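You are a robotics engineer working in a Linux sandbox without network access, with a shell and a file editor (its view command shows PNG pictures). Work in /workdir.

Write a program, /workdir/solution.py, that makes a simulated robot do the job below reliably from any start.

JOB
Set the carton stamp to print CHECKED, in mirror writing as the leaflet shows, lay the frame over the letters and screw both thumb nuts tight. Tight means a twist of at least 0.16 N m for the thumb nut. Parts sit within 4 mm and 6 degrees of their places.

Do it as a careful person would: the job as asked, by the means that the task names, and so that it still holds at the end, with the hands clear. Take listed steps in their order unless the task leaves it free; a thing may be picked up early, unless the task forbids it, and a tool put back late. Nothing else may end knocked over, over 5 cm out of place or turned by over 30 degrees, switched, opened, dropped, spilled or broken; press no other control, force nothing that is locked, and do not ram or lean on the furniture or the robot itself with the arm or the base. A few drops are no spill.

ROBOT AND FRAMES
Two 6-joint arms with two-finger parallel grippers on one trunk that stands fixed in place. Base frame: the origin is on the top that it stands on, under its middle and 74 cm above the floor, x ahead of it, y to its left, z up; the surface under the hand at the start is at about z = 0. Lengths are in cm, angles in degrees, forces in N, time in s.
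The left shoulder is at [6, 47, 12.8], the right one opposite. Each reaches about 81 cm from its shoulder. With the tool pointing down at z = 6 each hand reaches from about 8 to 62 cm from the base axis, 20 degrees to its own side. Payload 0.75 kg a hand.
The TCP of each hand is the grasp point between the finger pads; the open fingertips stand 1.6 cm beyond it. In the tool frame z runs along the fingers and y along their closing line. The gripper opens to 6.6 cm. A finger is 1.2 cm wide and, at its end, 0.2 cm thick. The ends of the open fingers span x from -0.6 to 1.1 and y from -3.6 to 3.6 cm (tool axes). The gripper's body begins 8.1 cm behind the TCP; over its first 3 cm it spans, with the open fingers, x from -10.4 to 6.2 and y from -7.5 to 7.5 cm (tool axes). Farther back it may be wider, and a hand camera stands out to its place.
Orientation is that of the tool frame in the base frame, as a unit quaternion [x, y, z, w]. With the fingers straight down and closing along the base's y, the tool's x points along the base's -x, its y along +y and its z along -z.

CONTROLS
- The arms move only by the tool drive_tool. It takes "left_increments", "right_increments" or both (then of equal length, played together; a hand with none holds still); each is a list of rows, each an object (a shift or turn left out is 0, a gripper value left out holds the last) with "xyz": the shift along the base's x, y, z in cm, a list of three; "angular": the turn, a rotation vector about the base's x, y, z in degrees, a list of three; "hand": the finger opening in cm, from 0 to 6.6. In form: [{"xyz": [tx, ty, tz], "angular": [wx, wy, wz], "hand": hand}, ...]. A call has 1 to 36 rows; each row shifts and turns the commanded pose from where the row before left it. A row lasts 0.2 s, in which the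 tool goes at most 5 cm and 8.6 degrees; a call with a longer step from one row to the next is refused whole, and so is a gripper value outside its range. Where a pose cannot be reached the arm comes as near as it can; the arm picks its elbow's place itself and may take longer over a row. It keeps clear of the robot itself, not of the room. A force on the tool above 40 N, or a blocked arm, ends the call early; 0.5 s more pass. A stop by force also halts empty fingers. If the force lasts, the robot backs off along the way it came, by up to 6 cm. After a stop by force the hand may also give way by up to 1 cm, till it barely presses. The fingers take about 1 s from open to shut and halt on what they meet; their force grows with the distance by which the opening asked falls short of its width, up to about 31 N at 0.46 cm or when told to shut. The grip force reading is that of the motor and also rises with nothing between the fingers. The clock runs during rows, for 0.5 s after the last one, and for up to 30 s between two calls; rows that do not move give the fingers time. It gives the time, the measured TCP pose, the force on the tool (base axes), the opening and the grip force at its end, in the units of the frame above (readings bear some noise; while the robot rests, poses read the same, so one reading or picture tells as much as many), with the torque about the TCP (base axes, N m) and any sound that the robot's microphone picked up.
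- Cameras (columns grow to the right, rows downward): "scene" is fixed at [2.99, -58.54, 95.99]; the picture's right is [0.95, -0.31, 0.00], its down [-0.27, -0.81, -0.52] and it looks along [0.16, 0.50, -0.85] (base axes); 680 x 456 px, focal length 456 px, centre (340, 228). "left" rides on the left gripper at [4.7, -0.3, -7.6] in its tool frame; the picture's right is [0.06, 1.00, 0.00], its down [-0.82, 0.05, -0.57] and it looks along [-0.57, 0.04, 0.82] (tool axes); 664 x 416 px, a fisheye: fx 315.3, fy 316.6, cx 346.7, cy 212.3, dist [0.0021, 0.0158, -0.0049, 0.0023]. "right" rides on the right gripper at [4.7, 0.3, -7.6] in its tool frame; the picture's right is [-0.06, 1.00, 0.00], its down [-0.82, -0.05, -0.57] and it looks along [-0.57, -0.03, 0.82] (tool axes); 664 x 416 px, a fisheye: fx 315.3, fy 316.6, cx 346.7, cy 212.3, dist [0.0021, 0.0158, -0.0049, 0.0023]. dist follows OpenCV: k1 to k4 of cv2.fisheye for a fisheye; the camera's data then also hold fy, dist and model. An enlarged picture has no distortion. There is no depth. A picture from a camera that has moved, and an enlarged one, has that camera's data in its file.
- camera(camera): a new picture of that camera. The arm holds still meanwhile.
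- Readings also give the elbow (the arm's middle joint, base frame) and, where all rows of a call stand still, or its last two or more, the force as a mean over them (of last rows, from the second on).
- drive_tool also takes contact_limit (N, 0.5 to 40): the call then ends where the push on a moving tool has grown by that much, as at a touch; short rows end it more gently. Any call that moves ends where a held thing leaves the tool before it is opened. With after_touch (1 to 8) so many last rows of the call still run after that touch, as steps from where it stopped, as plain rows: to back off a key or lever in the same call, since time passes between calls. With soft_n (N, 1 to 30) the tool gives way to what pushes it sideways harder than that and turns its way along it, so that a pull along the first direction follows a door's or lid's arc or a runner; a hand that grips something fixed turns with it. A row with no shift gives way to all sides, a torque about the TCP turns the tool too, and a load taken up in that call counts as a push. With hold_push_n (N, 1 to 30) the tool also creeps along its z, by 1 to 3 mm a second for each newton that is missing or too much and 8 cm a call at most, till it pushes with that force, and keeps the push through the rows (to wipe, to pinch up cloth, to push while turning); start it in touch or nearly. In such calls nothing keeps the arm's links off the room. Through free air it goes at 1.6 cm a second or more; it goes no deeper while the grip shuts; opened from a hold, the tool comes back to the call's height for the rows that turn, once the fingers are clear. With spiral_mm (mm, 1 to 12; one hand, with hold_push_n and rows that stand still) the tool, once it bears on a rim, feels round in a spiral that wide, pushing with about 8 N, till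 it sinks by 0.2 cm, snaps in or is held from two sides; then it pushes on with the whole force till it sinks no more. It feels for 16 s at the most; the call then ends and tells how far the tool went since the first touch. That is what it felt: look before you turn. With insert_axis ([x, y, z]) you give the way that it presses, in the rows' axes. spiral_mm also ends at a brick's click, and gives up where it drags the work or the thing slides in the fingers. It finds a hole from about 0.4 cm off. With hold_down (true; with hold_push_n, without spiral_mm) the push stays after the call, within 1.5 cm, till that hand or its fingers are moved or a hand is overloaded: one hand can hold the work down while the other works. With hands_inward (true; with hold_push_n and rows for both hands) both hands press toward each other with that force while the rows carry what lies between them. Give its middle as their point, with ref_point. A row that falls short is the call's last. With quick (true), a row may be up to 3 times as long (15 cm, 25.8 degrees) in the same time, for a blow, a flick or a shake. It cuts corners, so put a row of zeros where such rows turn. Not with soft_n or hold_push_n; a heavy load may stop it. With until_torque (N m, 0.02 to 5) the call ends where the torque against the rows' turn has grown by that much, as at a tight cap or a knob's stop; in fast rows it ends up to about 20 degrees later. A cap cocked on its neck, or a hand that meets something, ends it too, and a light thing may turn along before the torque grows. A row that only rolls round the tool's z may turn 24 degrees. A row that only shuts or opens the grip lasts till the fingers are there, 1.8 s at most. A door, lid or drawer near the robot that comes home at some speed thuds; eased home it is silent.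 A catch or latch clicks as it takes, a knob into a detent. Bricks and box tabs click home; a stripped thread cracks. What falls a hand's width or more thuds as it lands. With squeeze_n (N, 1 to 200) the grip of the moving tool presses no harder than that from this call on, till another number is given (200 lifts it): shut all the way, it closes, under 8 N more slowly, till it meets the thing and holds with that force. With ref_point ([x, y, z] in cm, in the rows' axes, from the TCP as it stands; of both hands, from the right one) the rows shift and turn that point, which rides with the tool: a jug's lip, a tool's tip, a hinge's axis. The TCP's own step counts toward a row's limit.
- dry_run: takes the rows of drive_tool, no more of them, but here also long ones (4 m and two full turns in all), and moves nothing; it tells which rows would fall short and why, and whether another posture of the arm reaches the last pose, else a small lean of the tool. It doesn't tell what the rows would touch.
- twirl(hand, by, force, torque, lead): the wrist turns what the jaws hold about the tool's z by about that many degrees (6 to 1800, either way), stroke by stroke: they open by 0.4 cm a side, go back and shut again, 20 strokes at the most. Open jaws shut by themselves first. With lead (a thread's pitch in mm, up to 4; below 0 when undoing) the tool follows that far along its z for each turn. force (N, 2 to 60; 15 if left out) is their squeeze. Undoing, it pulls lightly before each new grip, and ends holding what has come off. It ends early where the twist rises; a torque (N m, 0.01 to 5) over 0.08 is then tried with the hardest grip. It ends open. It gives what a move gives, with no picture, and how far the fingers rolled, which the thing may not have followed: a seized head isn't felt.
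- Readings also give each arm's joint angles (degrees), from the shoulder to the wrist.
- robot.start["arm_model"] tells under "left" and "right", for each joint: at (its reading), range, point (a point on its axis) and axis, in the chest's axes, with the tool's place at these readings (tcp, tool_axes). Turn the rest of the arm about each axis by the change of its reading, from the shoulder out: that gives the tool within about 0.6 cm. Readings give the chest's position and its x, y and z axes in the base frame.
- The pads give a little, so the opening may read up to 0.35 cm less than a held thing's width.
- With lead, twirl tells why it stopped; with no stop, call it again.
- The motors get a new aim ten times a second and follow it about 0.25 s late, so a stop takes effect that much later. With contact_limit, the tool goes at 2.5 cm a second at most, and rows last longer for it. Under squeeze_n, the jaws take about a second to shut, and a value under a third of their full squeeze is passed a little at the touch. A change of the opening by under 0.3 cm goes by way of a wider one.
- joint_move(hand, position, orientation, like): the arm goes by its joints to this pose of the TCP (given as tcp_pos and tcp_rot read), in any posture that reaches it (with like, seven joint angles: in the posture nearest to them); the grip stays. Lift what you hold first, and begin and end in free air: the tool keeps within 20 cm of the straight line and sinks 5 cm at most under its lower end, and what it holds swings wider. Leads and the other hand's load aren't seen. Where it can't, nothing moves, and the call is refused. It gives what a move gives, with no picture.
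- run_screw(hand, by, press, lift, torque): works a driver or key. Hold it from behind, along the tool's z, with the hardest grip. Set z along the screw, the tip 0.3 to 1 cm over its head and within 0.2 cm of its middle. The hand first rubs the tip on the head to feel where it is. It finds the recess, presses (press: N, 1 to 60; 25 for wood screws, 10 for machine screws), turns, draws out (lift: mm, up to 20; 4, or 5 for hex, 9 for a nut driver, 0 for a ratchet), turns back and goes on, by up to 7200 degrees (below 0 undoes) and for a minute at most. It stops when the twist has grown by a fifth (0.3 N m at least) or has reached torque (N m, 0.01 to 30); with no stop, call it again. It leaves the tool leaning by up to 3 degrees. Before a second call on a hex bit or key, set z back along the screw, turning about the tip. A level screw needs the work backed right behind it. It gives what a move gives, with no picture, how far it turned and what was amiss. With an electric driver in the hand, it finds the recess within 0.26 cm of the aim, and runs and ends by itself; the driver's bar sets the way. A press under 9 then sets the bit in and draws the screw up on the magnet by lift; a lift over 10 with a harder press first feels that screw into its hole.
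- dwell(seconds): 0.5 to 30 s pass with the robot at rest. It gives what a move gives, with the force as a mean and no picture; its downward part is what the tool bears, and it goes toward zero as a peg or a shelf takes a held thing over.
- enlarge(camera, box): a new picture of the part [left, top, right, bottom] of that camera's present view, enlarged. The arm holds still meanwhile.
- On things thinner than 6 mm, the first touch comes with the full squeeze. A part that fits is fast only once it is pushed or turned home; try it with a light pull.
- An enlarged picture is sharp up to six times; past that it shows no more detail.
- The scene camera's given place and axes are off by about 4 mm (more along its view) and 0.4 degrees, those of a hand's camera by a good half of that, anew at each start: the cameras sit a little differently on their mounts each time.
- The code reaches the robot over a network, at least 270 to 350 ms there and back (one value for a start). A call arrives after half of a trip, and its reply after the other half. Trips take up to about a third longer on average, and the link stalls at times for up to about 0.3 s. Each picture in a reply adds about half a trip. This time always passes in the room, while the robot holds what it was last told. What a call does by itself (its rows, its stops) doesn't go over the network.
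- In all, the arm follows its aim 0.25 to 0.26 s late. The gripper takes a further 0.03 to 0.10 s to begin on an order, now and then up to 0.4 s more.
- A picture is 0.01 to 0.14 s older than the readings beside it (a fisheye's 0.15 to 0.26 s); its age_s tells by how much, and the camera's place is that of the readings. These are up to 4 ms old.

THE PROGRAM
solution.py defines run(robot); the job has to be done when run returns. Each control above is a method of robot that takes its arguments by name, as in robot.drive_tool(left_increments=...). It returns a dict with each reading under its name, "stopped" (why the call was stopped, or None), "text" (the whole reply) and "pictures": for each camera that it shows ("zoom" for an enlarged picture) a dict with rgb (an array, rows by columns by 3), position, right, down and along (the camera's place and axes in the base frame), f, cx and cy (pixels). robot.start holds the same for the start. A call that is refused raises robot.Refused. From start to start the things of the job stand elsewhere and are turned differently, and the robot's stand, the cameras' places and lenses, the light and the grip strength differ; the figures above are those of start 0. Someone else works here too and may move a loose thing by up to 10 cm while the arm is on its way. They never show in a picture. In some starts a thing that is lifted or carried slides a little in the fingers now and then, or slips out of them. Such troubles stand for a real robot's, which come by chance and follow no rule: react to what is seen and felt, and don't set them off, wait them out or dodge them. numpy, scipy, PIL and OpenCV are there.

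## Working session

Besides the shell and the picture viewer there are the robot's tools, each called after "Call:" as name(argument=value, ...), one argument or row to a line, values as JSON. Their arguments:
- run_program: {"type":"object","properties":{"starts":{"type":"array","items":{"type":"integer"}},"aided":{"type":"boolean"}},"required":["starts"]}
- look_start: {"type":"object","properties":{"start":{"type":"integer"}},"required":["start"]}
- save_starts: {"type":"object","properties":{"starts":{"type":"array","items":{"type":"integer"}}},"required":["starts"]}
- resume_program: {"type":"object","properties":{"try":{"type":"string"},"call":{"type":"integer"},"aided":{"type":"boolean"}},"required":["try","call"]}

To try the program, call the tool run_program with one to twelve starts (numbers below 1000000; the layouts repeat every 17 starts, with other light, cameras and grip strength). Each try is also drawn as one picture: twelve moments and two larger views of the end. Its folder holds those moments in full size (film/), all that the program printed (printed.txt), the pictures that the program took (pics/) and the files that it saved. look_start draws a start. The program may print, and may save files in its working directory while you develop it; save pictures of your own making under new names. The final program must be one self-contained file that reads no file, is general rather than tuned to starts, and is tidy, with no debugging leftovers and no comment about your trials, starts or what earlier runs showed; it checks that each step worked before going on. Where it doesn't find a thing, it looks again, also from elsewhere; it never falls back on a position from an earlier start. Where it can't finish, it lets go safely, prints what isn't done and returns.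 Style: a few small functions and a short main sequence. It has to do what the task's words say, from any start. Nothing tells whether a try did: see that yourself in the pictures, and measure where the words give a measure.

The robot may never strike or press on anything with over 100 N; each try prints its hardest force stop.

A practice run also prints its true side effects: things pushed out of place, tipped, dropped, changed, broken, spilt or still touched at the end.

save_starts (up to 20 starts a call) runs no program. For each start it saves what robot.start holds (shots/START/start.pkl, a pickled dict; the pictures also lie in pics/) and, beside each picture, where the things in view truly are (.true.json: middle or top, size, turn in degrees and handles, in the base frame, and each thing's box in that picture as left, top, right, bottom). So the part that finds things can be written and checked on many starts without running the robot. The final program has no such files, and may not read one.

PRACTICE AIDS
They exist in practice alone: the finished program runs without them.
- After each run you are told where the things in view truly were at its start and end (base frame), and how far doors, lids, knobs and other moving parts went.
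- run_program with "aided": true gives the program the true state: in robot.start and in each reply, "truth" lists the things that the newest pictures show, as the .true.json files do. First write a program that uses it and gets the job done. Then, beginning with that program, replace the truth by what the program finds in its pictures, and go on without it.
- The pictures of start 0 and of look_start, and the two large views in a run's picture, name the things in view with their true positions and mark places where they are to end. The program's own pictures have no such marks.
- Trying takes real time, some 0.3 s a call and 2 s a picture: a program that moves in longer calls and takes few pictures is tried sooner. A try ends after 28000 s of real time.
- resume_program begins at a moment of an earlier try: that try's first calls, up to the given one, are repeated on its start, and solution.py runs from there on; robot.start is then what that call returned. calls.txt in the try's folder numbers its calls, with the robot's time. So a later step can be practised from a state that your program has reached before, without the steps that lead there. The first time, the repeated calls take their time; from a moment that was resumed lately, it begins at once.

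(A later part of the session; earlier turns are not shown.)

View /workdir/v/scenes0.png

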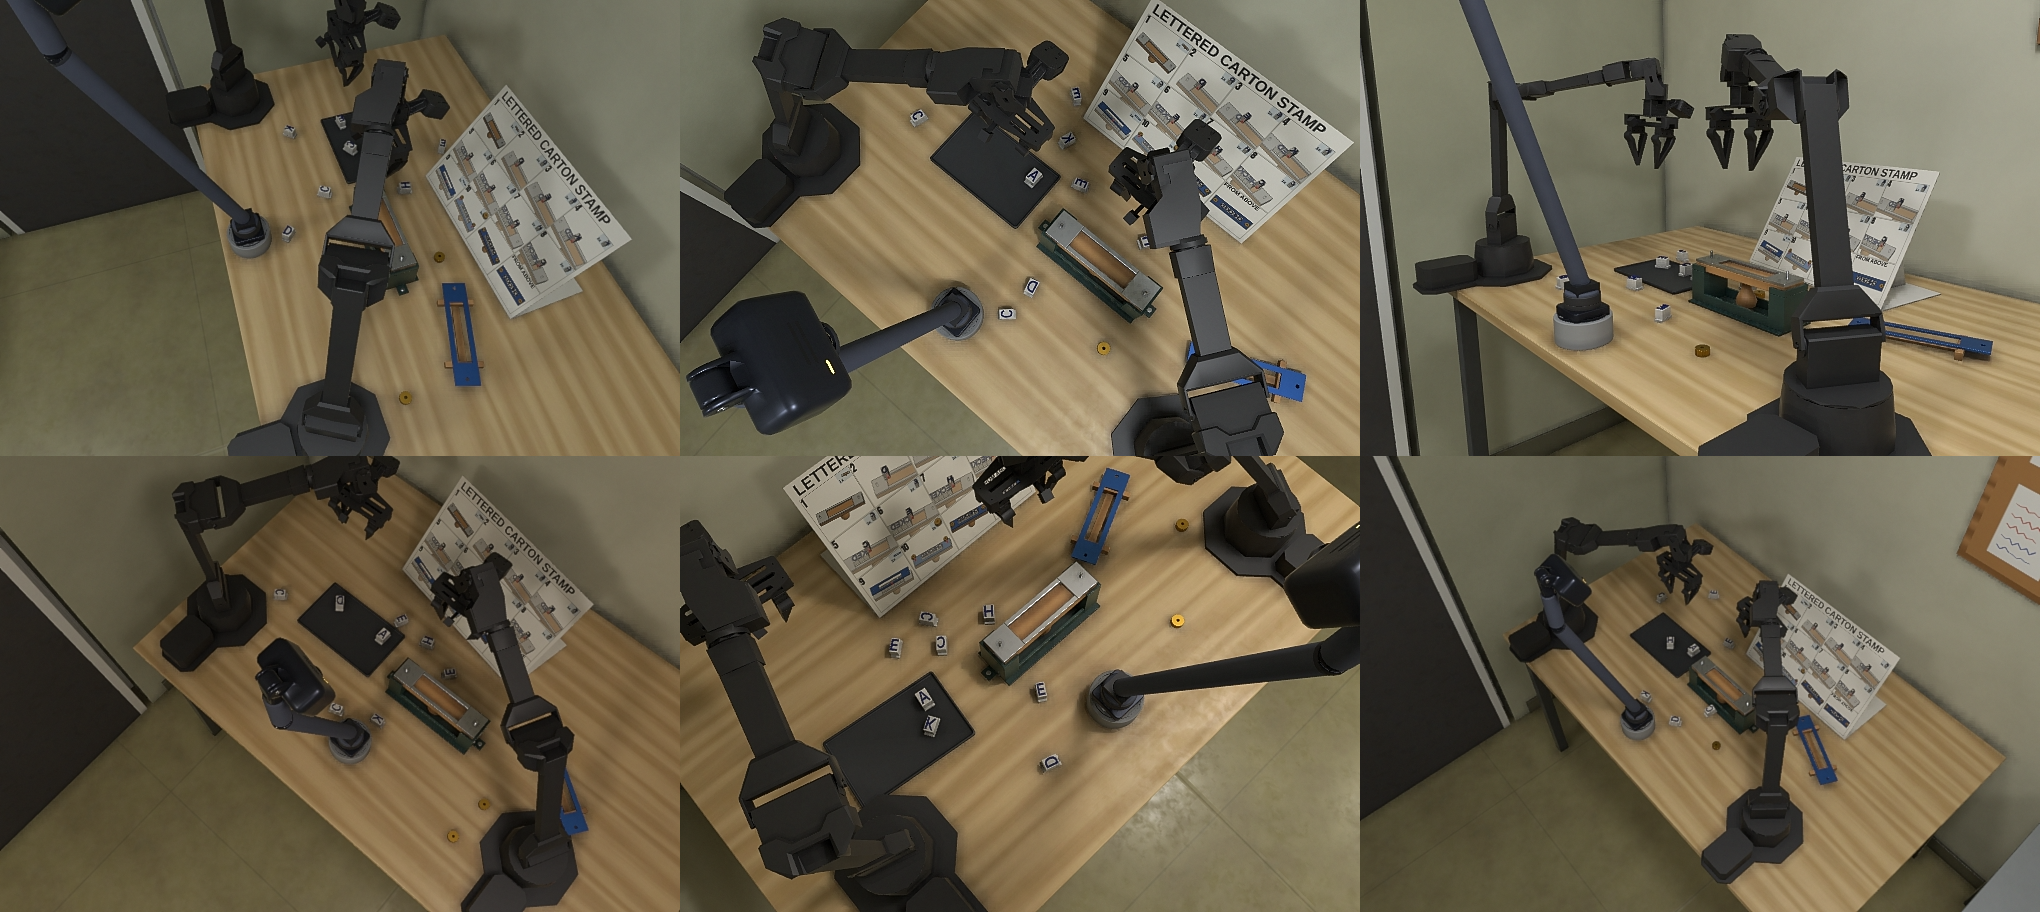

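View /workdir/v/scenes1.png

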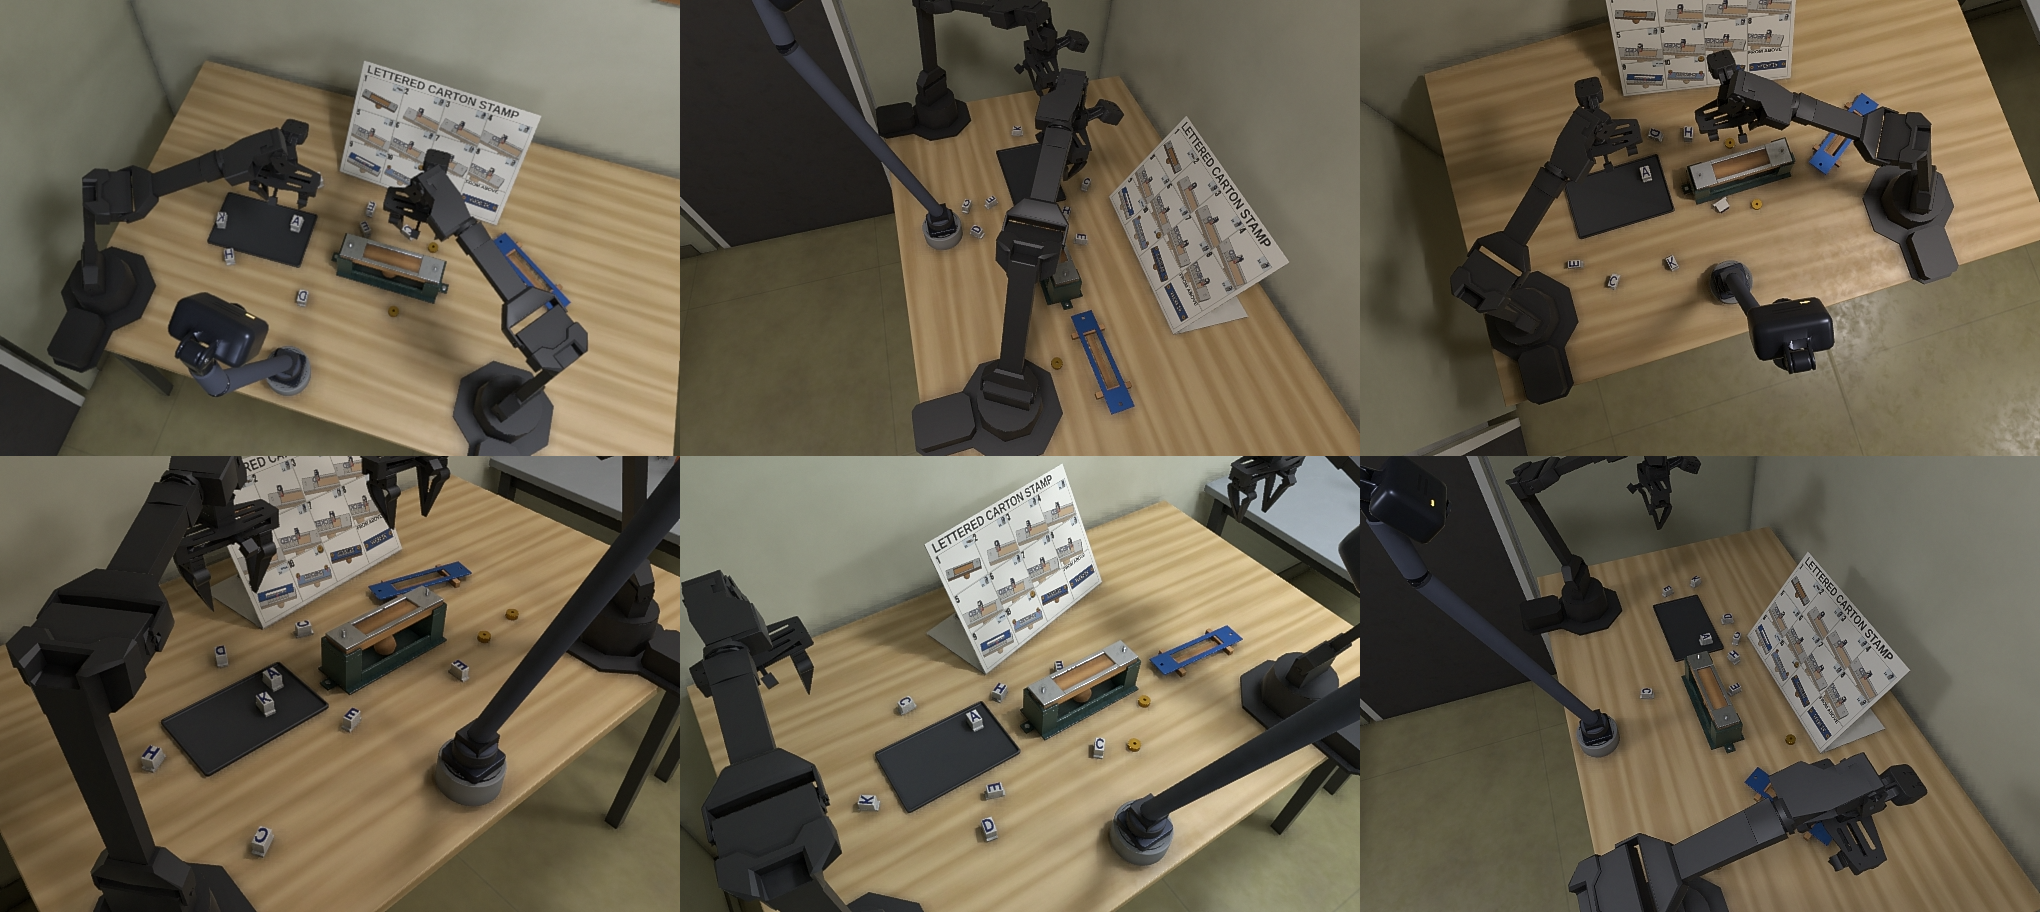

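View /workdir/v/scenes2.png

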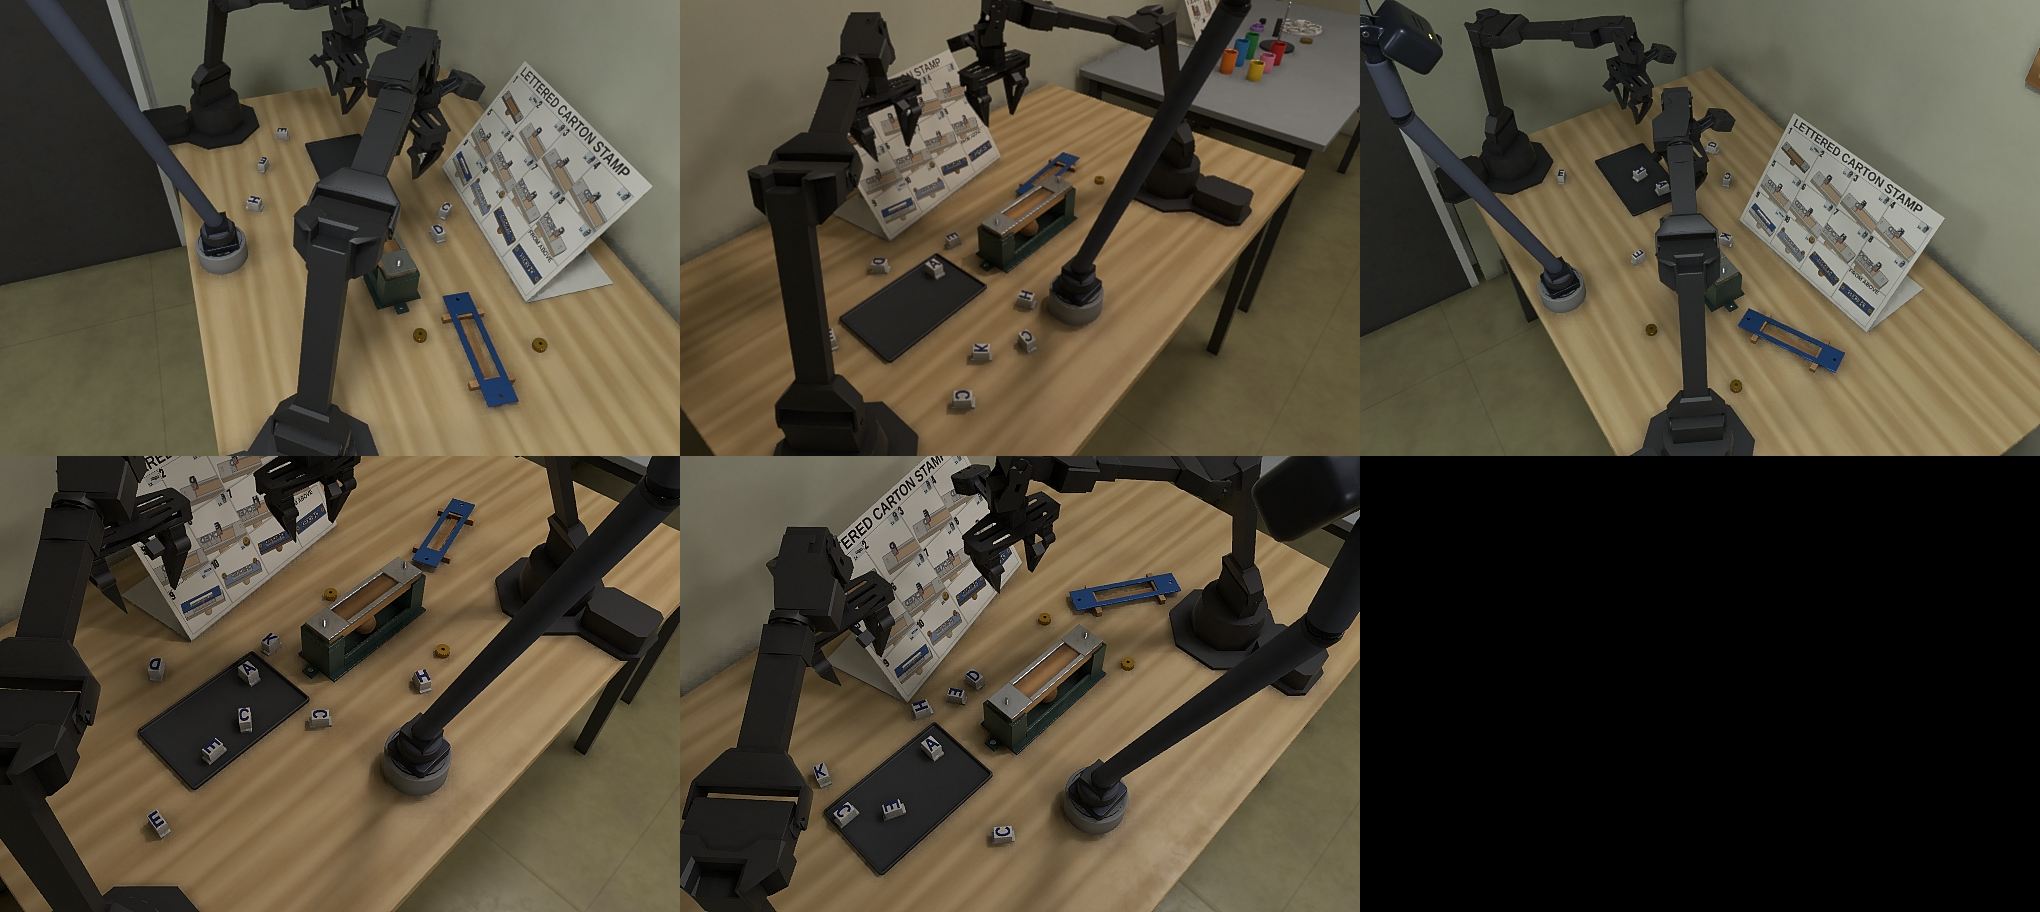

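```bash
cd /workdir; cat > solution.py <<'EOF'
import numpy as np
from PIL import Image
def run(robot):
    def z(name,cam,box):
        r=robot.enlarge(camera=cam,box=box)
        p=r['pictures']['zoom']
        print(name,{k:(v if k!='rgb' else v.shape) for k,v in p.items()}, r['text'][:300])
        Image.fromarray(p['rgb']).save(name+'.png')
    z('leaf','scene',[230,0,440,225])
    z('leaf1','scene',[240,60,340,160])
    z('leaf2','scene',[310,10,410,110])
    z('leaf3','scene',[270,130,370,230])
    z('leaf4','scene',[330,90,430,190])
    z('stamp','scene',[335,180,475,290])
    z('frame','scene',[460,155,570,230])
    z('blk','scene',[270,315,350,395])
    z('nut','scene',[400,230,485,315])
    print(robot.start['truth'])
EOF
```

```text
(no output)
```

Call:
run_program(
  starts=[10],
  aided=true,
)

```text
start 10: the program ran to its end; ended at 6 s after 9 calls; force stops 0; side effects: none; picture: runs/002_start10/film.png
truly, at the start (base frame, cm): letter d block middle [15.1, 21.1, 1.3], turned 79.0 degrees; letter e block middle [38.5, -10.6, 1.3], turned -116.0 degrees; letter k block middle [30.9, 36.6, 1.3], turned 144.0 degrees; letter c block middle [47.4, 21.3, 1.3], turned 5.0 degrees; letter e block middle [20.8, 16.5, 1.3], turned -19.0 degrees; letter h block middle [40.0, 3.5, 1.3], turned 29.0 degrees; letter c block middle [17.9, -5.3, 1.3], turned 48.0 degrees; type frame middle [26.6, -39.8, 1.6], turned -94.0 degrees; thumb nut middle [15.0, -11.7, 0.6], turned 25.0 degrees; thumb nut middle [22.2, -20.6, 0.6], turned 88.0 degrees; frame rest middle [26.6, -39.8, 0.7], turned -94.0 degrees; type tray middle [33.0, 19.5, 0.5], turned -90.0 degrees; letter a block middle [36.3, 11.7, 1.7], turned -92.0 degrees; carton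 stamp middle [30.0, -10.0, 5.8], turned -90.0 degrees
truly, at the end (base frame, cm): letter d block middle [15.1, 21.1, 1.3], turned 79.0 degrees; letter e block middle [38.5, -10.6, 1.3], turned -116.0 degrees; letter k block middle [30.9, 36.6, 1.3], turned 144.0 degrees; letter c block middle [47.4, 21.3, 1.3], turned 5.0 degrees; letter e block middle [20.8, 16.5, 1.3], turned -19.0 degrees; letter h block middle [40.0, 3.5, 1.3], turned 29.0 degrees; letter c block middle [17.9, -5.3, 1.3], turned 48.0 degrees; type frame middle [26.6, -39.8, 1.6], turned -94.0 degrees; thumb nut middle [15.0, -11.7, 0.6], turned 25.0 degrees; thumb nut middle [22.2, -20.6, 0.6], turned 88.0 degrees; frame rest middle [26.6, -39.8, 0.7], turned -94.0 degrees; type tray middle [33.0, 19.5, 0.5], turned -90.0 degrees; letter a block middle [36.3, 11.7, 1.7], turned -92.0 degrees; carton stamp middle [30.0, -10.0, 5.8], turned -90.0 degrees
8 times; it has an f, cx and cy of its own
blk {'position': array([-23.99,  41.1 ,  90.38]), 'right': array([-0.5454, -0.8382,  0.    ]), 'down': array([-0.6367,  0.4143, -0.6504]), 'along': array([ 0.5451, -0.3547, -0.7596]), 'f': 3175.2, 'cx': 511.0, 'cy': -495.9, 'age_s': 0.1, 'rgb': (456, 680, 3)} 5.70 times; it has an f, cx and cy of its own
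nut {'position': array([-23.99,  41.1 ,  90.38]), 'right': array([-0.5454, -0.8382,  0.    ]), 'down': array([-0.6367,  0.4143, -0.6504]), 'along': array([ 0.5451, -0.3547, -0.7596]), 'f': 2988.4, 'cx': -209.9, 'cy': -10.7, 'age_s': 0.048, 'rgb': (456, 680, 3)} 5.36 times; it has an f, cx and cy of its own
[{'name': 'letter d block', 'centre': [15.1, 21.1, 1.3], 'size': [2.0, 3.6, 2.7], 'yaw': 79.0, 'tilt': 0, 'foot_top_z': [0.0, 2.7]}, {'name': 'letter e block', 'centre': [38.5, -10.6, 1.3], 'size': [1.6, 3.6, 2.7], 'yaw': -116.0, 'tilt': 0, 'foot_top_z': [0.0, 2.7]}, {'name': 'letter k block', 'centre': [30.9, 36.6, 1.3], 'size': [1.9, 3.6, 2.7], 'yaw': 144.0, 'tilt': 0, 'foot_top_z': [0.0, 2.7]}, {'name': 'letter c block', 'centre': [47.4, 21.3, 1.3], 'size': [1.8, 3.6, 2.7], 'yaw': 5.0, 'tilt': 0, 'foot_top_z': [0.0, 2.7]}, {'name': 'letter e block', 'centre': [20.8, 16.5, 1.3], 'size': [1.6, 3.6, 2.7], 'yaw': -19.0, 'tilt': 0, 'foot_top_z': [0.0, 2.7]}, {'name': 'letter h block', 'centre': [40.0, 3.5, 1.3], 'size': [2.0, 3.6, 2.7], 'yaw': 29.0, 'tilt': 0, 'foot_top_z': [0.0, 2.7]}, {'name': 'letter c block', 'centre': [17.9, -5.3, 1.3], 'size': [1.8, 3.6, 2.7], 'yaw': 48.0, 'tilt': 0, 'foot_top_z': [0.0, 2.7]}, {'name': 'type frame', 'centre': [26.6, -39.8, 1.6], 'size': [22.4, 5.2, 0.4], 'yaw': -94.0, 'tilt': 0, 'foot_top_z': [1.4, 1.8]}, {'name': 'thumb nut', 'centre': [15.0, -11.7, 0.6], 'size': [2.5, 2.5, 1.2], 'yaw': 25.0, 'tilt': 0, 'foot_top_z': [0.0, 1.2]}, {'name': 'thumb nut', 'centre': [22.2, -20.6, 0.6], 'size': [2.5, 2.5, 1.2], 'yaw': 88.0, 'tilt': 0, 'foot_top_z': [0.0, 1.2]}, {'name': 'frame rest', 'centre': [26.6, -39.8, 0.7], 'size': [14.8, 8.0, 1.4], 'yaw': -94.0, 'tilt': 0, 'foot_top_z': [0.0, 1.4]}, {'name': 'type tray', 'centre': [33.0, 19.5, 0.5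], 'size': [24.0, 15.0, 0.9], 'yaw': -90.0, 'tilt': 0, 'foot_top_z': [0.0, 0.9]}, {'name': 'letter a block', 'centre': [36.3, 11.7, 1.7], 'size': [2.1, 3.6, 2.7], 'yaw': -92.0, 'tilt': 0, 'foot_top_z': [0.4, 3.1]}, {'name': 'carton stamp', 'centre': [30.0, -10.0, 5.8], 'size': [23.0, 5.6, 9.7], 'yaw': -90.0, 'tilt': 0, 'foot_top_z': [0.9, 10.6]}]
```

```bash
cd /workdir; ls -R runs | head -60; cd runs/002_start10; cat calls.txt; python3 -c "
from PIL import Image
for out,ns in [('a',['leaf1','leaf2','leaf3','leaf4']),('b',['stamp','frame','blk','nut'])]:
    W=Image.new('RGB',(680*2,456*2))
    for i,n in enumerate(ns): W.paste(Image.open(n+'.png'),(680*(i%2),456*(i//2)))
    W.save('/workdir/v/'+out+'.png')
"
```

```text
runs:
002_start10

runs/002_start10:
blk.png
calls.txt
film
film.png
frame.png
leaf.png
leaf1.png
leaf2.png
leaf3.png
leaf4.png
nut.png
pics
printed.txt
solution.py
stamp.png

runs/002_start10/film:
00_0s.png
01_0s.png
02_0s.png
03_5s.png
04_5s.png
05_5s.png
06_5s.png
07_5s.png
08_5s.png
09_6s.png
10_6s.png
11_6s.png

runs/002_start10/pics:
000_left.json
000_left.png
000_right.json
000_right.png
000_scene.json
000_scene.png
001_zoom.json
001_zoom.png
002_zoom.json
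002_zoom.png
003_zoom.json
003_zoom.png
004_zoom.json
004_zoom.png
005_zoom.json
005_zoom.png
006_zoom.json
006_zoom.png
007_zoom.json
007_zoom.png
008_zoom.json
008_zoom.png
010_zoom.json
010_zoom.png
1 0.2 s enlarge
2 1.0 s enlarge
3 1.7 s enlarge
4 2.4 s enlarge
5 3.1 s enlarge
6 3.7 s enlarge
7 4.4 s enlarge
8 5.1 s enlarge
9 5.8 s enlarge
```

View /workdir/v/a.png

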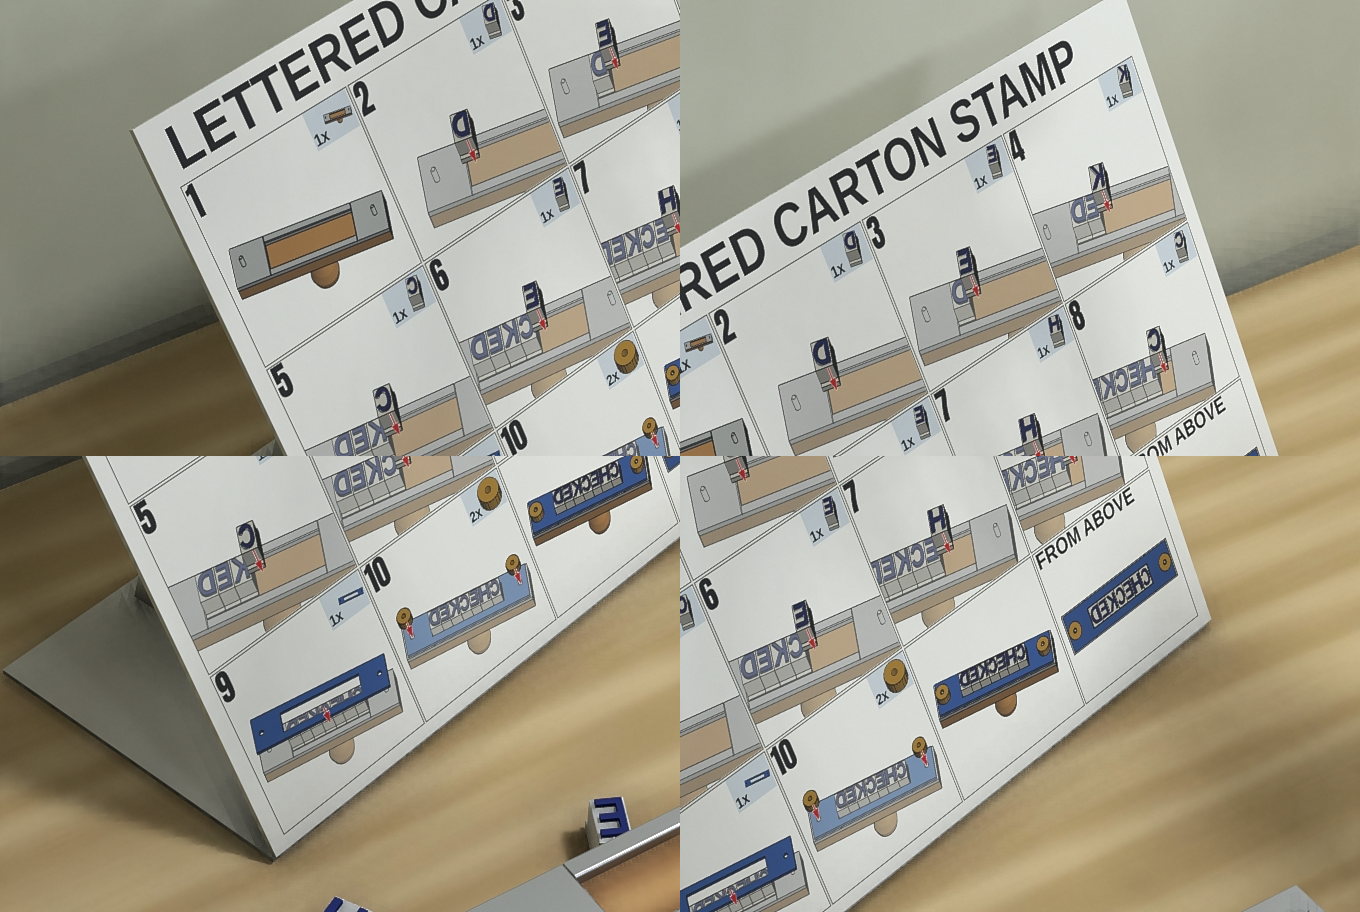

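View /workdir/v/b.png

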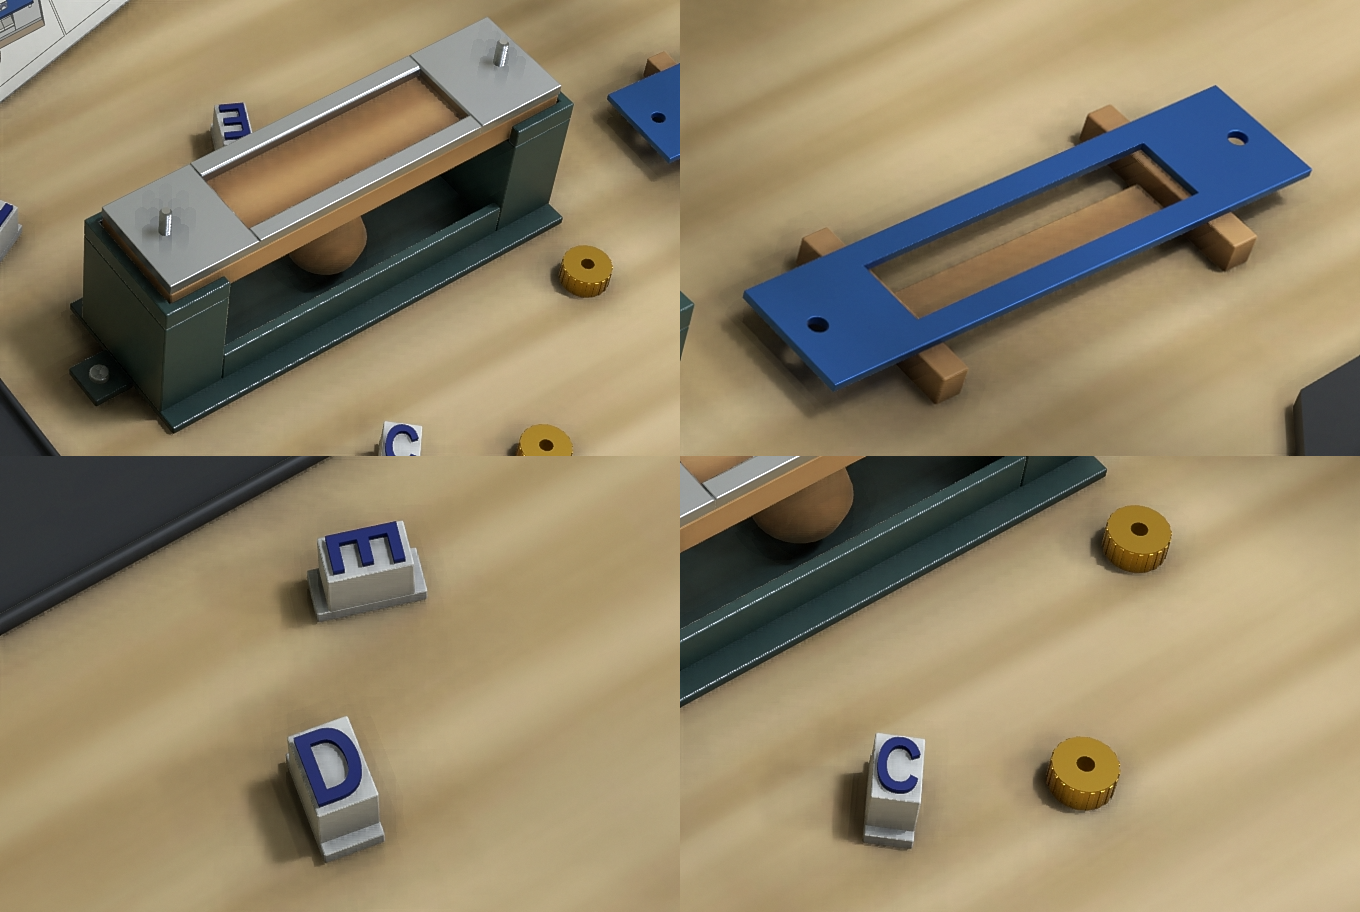

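```bash
cd /workdir; cat > solution.py <<'EOF'
import numpy as np, pickle, time
from PIL import Image
from scipy.spatial.transform import Rotation as R
LOG=[]
def down(yaw):
    return R.from_euler('z',yaw,degrees=True)*R.from_quat([0,1,0,0])
def run(robot):
    cmd={s:(np.array(robot.start[s+'_tcp_pos']),R.from_quat(robot.start[s+'_tcp_rot'])) for s in ('left','right')}
    def go(s,p,rot,hand=None,step=4):
        p0,r0=cmd[s]; d=np.array(p)-p0; w=(rot*r0.inv()).as_rotvec(degrees=True)
        n=int(max(1,np.ceil(np.linalg.norm(d)/step),np.ceil(np.linalg.norm(w)/8)))
        rows=[{'xyz':list(d/n),'angular':list(w/n)} for i in range(n)]
        if hand is not None: rows[0]['hand']=hand
        t=time.time()
        r=robot.drive_tool(**{s+'_increments':rows})
        cmd[s]=(np.array(p,float),rot)
        e=(R.from_quat(r[s+'_tcp_rot'])*rot.inv()).as_rotvec(degrees=True)
        print(s,'goal',p,'got',r[s+'_tcp_pos'],'rot err',e.round(2),r['stopped'],list(r['pictures']),round(time.time()-t,2))
        LOG.append(('go',s,p,rot.as_quat(),r))
        return r
    def pic(c):
        t=time.time()
        r=robot.camera(camera=c); LOG.append(('pic',c,r)); print('pic',time.time()-t,r['text'][:200],list(r)); return r
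    def z(c,box):
        r=robot.enlarge(camera=c,box=box); LOG.append(('zoom',c,r)); return r
    r=go('right',[30,-10,25],down(0)); print(r['text']); print(list(r))
    pic('right')
    r=go('right',[30,-10,25],down(0)); pic('right')
    r=go('right',[33,-10,18],down(0)); pic('right')
    z('right',[150,40,540,300])
    r=go('right',[30,-10,18],down(90)); pic('right')
    r=go('right',[30,-10,15],down(90),hand=2.6); pic('right')
    z('right',[250,120,440,300])
    r=go('right',[30,-10,18],down(-90),hand=0); pic('right')
    z('right',[250,120,440,300])
    print(robot.dry_run(right_increments=[{'xyz':[0,40,0]}]))
    print(robot.dry_run(right_increments=[{'xyz':[0,4,0]}]))
    pickle.dump((robot.start,LOG),open('log.pkl','wb'))
EOF
```

```text
(no output)
```

Call:
run_program(
  starts=[10],
  aided=true,
)

```text
start 10: the program ran to its end; ended at 20 s after 17 calls; force stops 0; side effects: none; picture: runs/003_start10/film.png
truly, at the start (base frame, cm): letter d block middle [15.1, 21.1, 1.3], turned 79.0 degrees; letter e block middle [38.5, -10.6, 1.3], turned -116.0 degrees; letter k block middle [30.9, 36.6, 1.3], turned 144.0 degrees; letter c block middle [47.4, 21.3, 1.3], turned 5.0 degrees; letter e block middle [20.8, 16.5, 1.3], turned -19.0 degrees; letter h block middle [40.0, 3.5, 1.3], turned 29.0 degrees; letter c block middle [17.9, -5.3, 1.3], turned 48.0 degrees; type frame middle [26.6, -39.8, 1.6], turned -94.0 degrees; thumb nut middle [15.0, -11.7, 0.6], turned 25.0 degrees; thumb nut middle [22.2, -20.6, 0.6], turned 88.0 degrees; frame rest middle [26.6, -39.8, 0.7], turned -94.0 degrees; type tray middle [33.0, 19.5, 0.5], turned -90.0 degrees; letter a block middle [36.3, 11.7, 1.7], turned -92.0 degrees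; carton stamp middle [30.0, -10.0, 5.8], turned -90.0 degrees
truly, at the end (base frame, cm): letter d block middle [15.1, 21.1, 1.3], turned 79.0 degrees; letter e block middle [38.5, -10.6, 1.3], turned -116.0 degrees; letter k block middle [30.9, 36.6, 1.3], turned 144.0 degrees; letter c block middle [47.4, 21.3, 1.3], turned 5.0 degrees; letter e block middle [20.8, 16.5, 1.3], turned -19.0 degrees; letter h block middle [40.0, 3.5, 1.3], turned 29.0 degrees; letter c block middle [17.9, -5.3, 1.3], turned 48.0 degrees; type frame middle [26.6, -39.8, 1.6], turned -94.0 degrees; thumb nut middle [15.0, -11.7, 0.6], turned 25.0 degrees; thumb nut middle [22.2, -20.6, 0.6], turned 88.0 degrees; carton stamp middle [30.0, -10.0, 5.8], turned -90.0 degrees; letter a block middle [36.3, 11.7, 1.7], turned -92.0 degrees; stamp leaflet middle [61.2, -14.8, 13.3], turned -75.0 degrees; type tray middle [33.0, 19.5, 0.5], turned -90.0 degrees; frame rest middle [26.6, -39.8, 0.7], turned -94.0 degrees
ame': 'stamp leaflet', 'centre': [61.2, -14.8, 13.3], 'size': [42.0, 19.3, 26.5], 'yaw': -75.0, 'tilt': 0, 'foot_top_z': [0.0, 26.5]}, {'name': 'type tray', 'centre': [33.0, 19.5, 0.5], 'size': [24.0, 15.0, 0.9], 'yaw': -90.0, 'tilt': 0, 'foot_top_z': [0.0, 0.9]}, {'name': 'frame rest', 'centre': [26.6, -39.8, 0.7], 'size': [14.8, 8.0, 1.4], 'yaw': -94.0, 'tilt': 0, 'foot_top_z': [0.0, 1.4]}], 'pictures': {}}
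{'stopped': None, 'text': 'every row is in reach', 'every row is in reach': '', 'truth': [{'name': 'letter d block', 'centre': [15.1, 21.1, 1.3], 'size': [2.0, 3.6, 2.7], 'yaw': 79.0, 'tilt': 0, 'foot_top_z': [0.0, 2.7]}, {'name': 'letter e block', 'centre': [38.5, -10.6, 1.3], 'size': [1.6, 3.6, 2.7], 'yaw': -116.0, 'tilt': 0, 'foot_top_z': [0.0, 2.7]}, {'name': 'letter k block', 'centre': [30.9, 36.6, 1.3], 'size': [1.9, 3.6, 2.7], 'yaw': 144.0, 'tilt': 0, 'foot_top_z': [0.0, 2.7]}, {'name': 'letter c block', 'centre': [47.4, 21.3, 1.3], 'size': [1.8, 3.6, 2.7], 'yaw': 5.0, 'tilt': 0, 'foot_top_z': [0.0, 2.7]}, {'name': 'letter e block', 'centre': [20.8, 16.5, 1.3], 'size': [1.6, 3.6, 2.7], 'yaw': -19.0, 'tilt': 0, 'foot_top_z': [0.0, 2.7]}, {'name': 'letter h block', 'centre': [40.0, 3.5, 1.3], 'size': [2.0, 3.6, 2.7], 'yaw': 29.0, 'tilt': 0, 'foot_top_z': [0.0, 2.7]}, {'name': 'letter c block', 'centre': [17.9, -5.3, 1.3], 'size': [1.8, 3.6, 2.7], 'yaw': 48.0, 'tilt': 0, 'foot_top_z': [0.0, 2.7]}, {'name': 'type frame', 'centre': [26.6, -39.8, 1.6], 'size': [22.4, 5.2, 0.4], 'yaw': -94.0, 'tilt': 0, 'foot_top_z': [1.4, 1.8]}, {'name': 'thumb nut', 'centre': [15.0, -11.7, 0.6], 'size': [2.5, 2.5, 1.2], 'yaw': 25.0, 'tilt': 0, 'foot_top_z': [0.0, 1.2]}, {'name': 'thumb nut', 'centre': [22.2, -20.6, 0.6], 'size': [2.5, 2.5, 1.2], 'yaw': 88.0, 'tilt': 0, 'foot_top_z': [0.0, 1.2]}, {'name': 'carton stamp', 'centre': [30.0, -10.0, 5.8], 'size': [23.0, 5.6, 9.7], 'yaw': -90.0, 'tilt': 0, 'foot_top_z': [0.9, 10.6]}, {'name': 'letter a block', 'centre': [36.3, 11.7, 1.7], 'size': [2.1, 3.6, 2.7], 'yaw': -92.0, 'tilt': 0, 'foot_top_z': [0.4, 3.1]}, {'name': 'stamp leaflet', 'centre': [61.2, -14.8, 13.3], 'size': [42.0, 19.3, 26.5], 'yaw': -75.0, 'tilt': 0, 'foot_top_z': [0.0,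 26.5]}, {'name': 'type tray', 'centre': [33.0, 19.5, 0.5], 'size': [24.0, 15.0, 0.9], 'yaw': -90.0, 'tilt': 0, 'foot_top_z': [0.0, 0.9]}, {'name': 'frame rest', 'centre': [26.6, -39.8, 0.7], 'size': [14.8, 8.0, 1.4], 'yaw': -94.0, 'tilt': 0, 'foot_top_z': [0.0, 1.4]}], 'pictures': {}}
```

```bash
cd /workdir/runs/003_start10; cut -c1-420 printed.txt; cat calls.txt | tr '\n' ';'; ls pics | tr '\n' ' '; cat > /workdir/mont.py <<'EOF'
import sys
from PIL import Image, ImageDraw
def mont(files,out,cols=3,scale=1.0):
    ims=[Image.open(f).convert('RGB') if isinstance(f,str) else Image.fromarray(f) for f in files]
    w=int(max(i.width for i in ims)*scale); h=int(max(i.height for i in ims)*scale)
    rows=(len(ims)+cols-1)//cols
    W=Image.new('RGB',(w*min(cols,len(ims)),h*rows))
    for k,i in enumerate(ims):
        i=i.resize((int(i.width*scale),int(i.height*scale)),Image.LANCZOS)
        if isinstance(files[k],str): ImageDraw.Draw(i).text((3,3),files[k].split('/')[-1],fill=(255,0,255))
        W.paste(i,(w*(k%cols),h*(k//cols)))
    W.save(out)
if __name__=='__main__':
    mont(sys.argv[4:],sys.argv[1],int(sys.argv[2]),float(sys.argv[3]))
EOF
```

```text
right goal [30, -10, 25] got [29.9, -10.15, 24.32] rot err [-0.92  0.23  0.23] None [] 1.93
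time_s: 2.7
left_tcp_pos: [37.37, 42.05, 27.75]
left_tcp_rot: [0.001, 1.0, 0.001, -0.007]
left_contact_force: [0.7, 0.1, 1.2]
left_moment: [-0.04, 0.09, -0.01]
left_grip_width: 6.61
left_finger_force: 0.0
left_joint angles: [9.0, -6.8, 0.0, 88.3, 0.0, 99.3, 8.9]
left_elbow: [8.28, 46.55, 43.19]
right_tcp_pos: [29.9, -10.15, 24.32]
right_tcp_rot: [-0.002, 1.0, -0.008, -0.002]
right_contact_force: [-1.4, -2.2, -0.9]
right_moment: [0.01, 0.01, 0.02]
right_grip_width: 6.61
right_finger_force: 0.1
right_joint angles: [57.2, 17.3, 0.0, 63.8, -0.3, 99.8, 56.9]
right_elbow: [13.9, -34.68, 39.82]
right joints allow a turn about the tool's z of: [110.0, -230.0]
chest position: [0.03, -0.0, 12.79]
chest axes: [[1.0, 0.0, 0.0], [0.0, 1.0, 0.0], [0.0, 0.0, 1.0]]
['stopped', 'text', 'time_s', 'left_tcp_pos', 'left_tcp_rot', 'left_contact_force', 'left_moment', 'left_grip_width', 'left_finger_force', 'left_joint angles', 'left_elbow', 'right_tcp_pos', 'right_tcp_rot', 'right_contact_force', 'right_moment', 'right_grip_width', 'right_finger_force', 'right_joint angles', 'right_elbow', "right joints allow a turn about the tool's z of", 'chest position', 'chest axes', 'truth', 'p
pic 1.8481934070587158 taken ['stopped', 'text', 'taken', 'truth', 'pictures']
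right goal [30, -10, 25] got [29.94, -10.08, 24.35] rot err [-0.92  0.23  0.11] None [] 1.16
pic 1.6665189266204834 taken ['stopped', 'text', 'taken', 'truth', 'pictures']
right goal [33, -10, 18] got [33.03, -10.04, 18.07] rot err [-0.57  0.   -0.11] None [] 1.05
pic 2.0821261405944824 taken ['stopped', 'text', 'taken', 'truth', 'pictures']
right goal [30, -10, 18] got [30.07, -10.04, 16.98] rot err [-0.89  1.05 -0.32] None [] 2.05
pic 1.8857908248901367 taken ['stopped', 'text', 'taken', 'truth', 'pictures']
right goal [30, -10, 15] got [29.97, -10.13, 14.52] rot err [-0.24  0.57 -0.32] None [] 0.9
pic 1.916928768157959 taken ['stopped', 'text', 'taken', 'truth', 'pictures']
right goal [30, -10, 18] got [29.81, -10.08, 17.51] rot err [-1.78  0.65  0.32] None [] 4.1
pic 2.180906295776367 taken ['stopped', 'text', 'taken', 'truth', 'pictures']
{'stopped': None, 'text': 'right hand would fall short: row 1 (row 1: the arm is stretched; short by 28.1 cm and 0.0 degrees; no clear posture reaches the last pose from here)', 'right hand would fall short': 'row 1 (row 1: the arm is stretched; short by 28.1 cm and 0.0 degrees; no clear posture reaches the last pose from here)', 'truth': [{'name': 'letter d block', 'centre': [15.1, 21.1, 1.3], 'size': [2.0, 3.6, 2.7
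{'stopped': None, 'text': 'every row is in reach', 'every row is in reach': '', 'truth': [{'name': 'letter d block', 'centre': [15.1, 21.1, 1.3], 'size': [2.0, 3.6, 2.7], 'yaw': 79.0, 'tilt': 0, 'foot_top_z': [0.0, 2.7]}, {'name': 'letter e block', 'centre': [38.5, -10.6, 1.3], 'size': [1.6, 3.6, 2.7], 'yaw': -116.0, 'tilt': 0, 'foot_top_z': [0.0, 2.7]}, {'name': 'letter k block', 'centre': [30.9, 36.6, 1.3], 'size':
1 2.7 s drive_tool;2 3.0 s camera;3 4.3 s drive_tool;4 4.6 s camera;5 6.0 s drive_tool;6 6.4 s camera;7 6.9 s enlarge;8 10.3 s drive_tool;9 10.7 s camera;10 11.9 s drive_tool;11 12.2 s camera;12 12.7 s enlarge;13 18.4 s drive_tool;14 18.7 s camera;15 19.2 s enlarge;16 19.8 s dry_run;17 20.1 s dry_run;000_left.json 000_left.png 000_right.json 000_right.png 000_scene.json 000_scene.png 002_right.json 002_right.png 004_right.json 004_right.png 007_right.json 007_right.png 008_zoom.json 008_zoom.png 010_right.json 010_right.png 013_right.json 013_right.png 014_zoom.json 014_zoom.png 017_right.json 017_right.png 018_zoom.json 018_zoom.png 
```

```bash
cd /workdir/runs/003_start10/pics; python3 /workdir/mont.py /workdir/v/a.png 3 1 002_right.png 007_right.png 008_zoom.png 010_right.png 013_right.png 014_zoom.png 017_right.png 018_zoom.png; cat 013_right.json; echo; cat 014_zoom.json
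```

```text
{"position": [29.7, -14.82, 22.03], "right": [-0.998, 0.0631, 0.0092], "down": [0.0572, 0.8188, 0.5712], "along": [0.0285, 0.5705, -0.8208], "f": 315.3, "cx": 346.7, "cy": 212.3, "fy": 316.6, "dist": [0.0021, 0.0158, -0.0049, 0.0023], "model": "fisheye", "age_s": 0.162}
{"position": [29.69, -14.82, 22.03], "right": [-0.998, 0.0631, 0.0093], "down": [0.0572, 0.8189, 0.5712], "along": [0.0284, 0.5704, -0.8208], "f": 1037.2, "cx": 338.1, "cy": 340.4, "age_s": 0.183}
```

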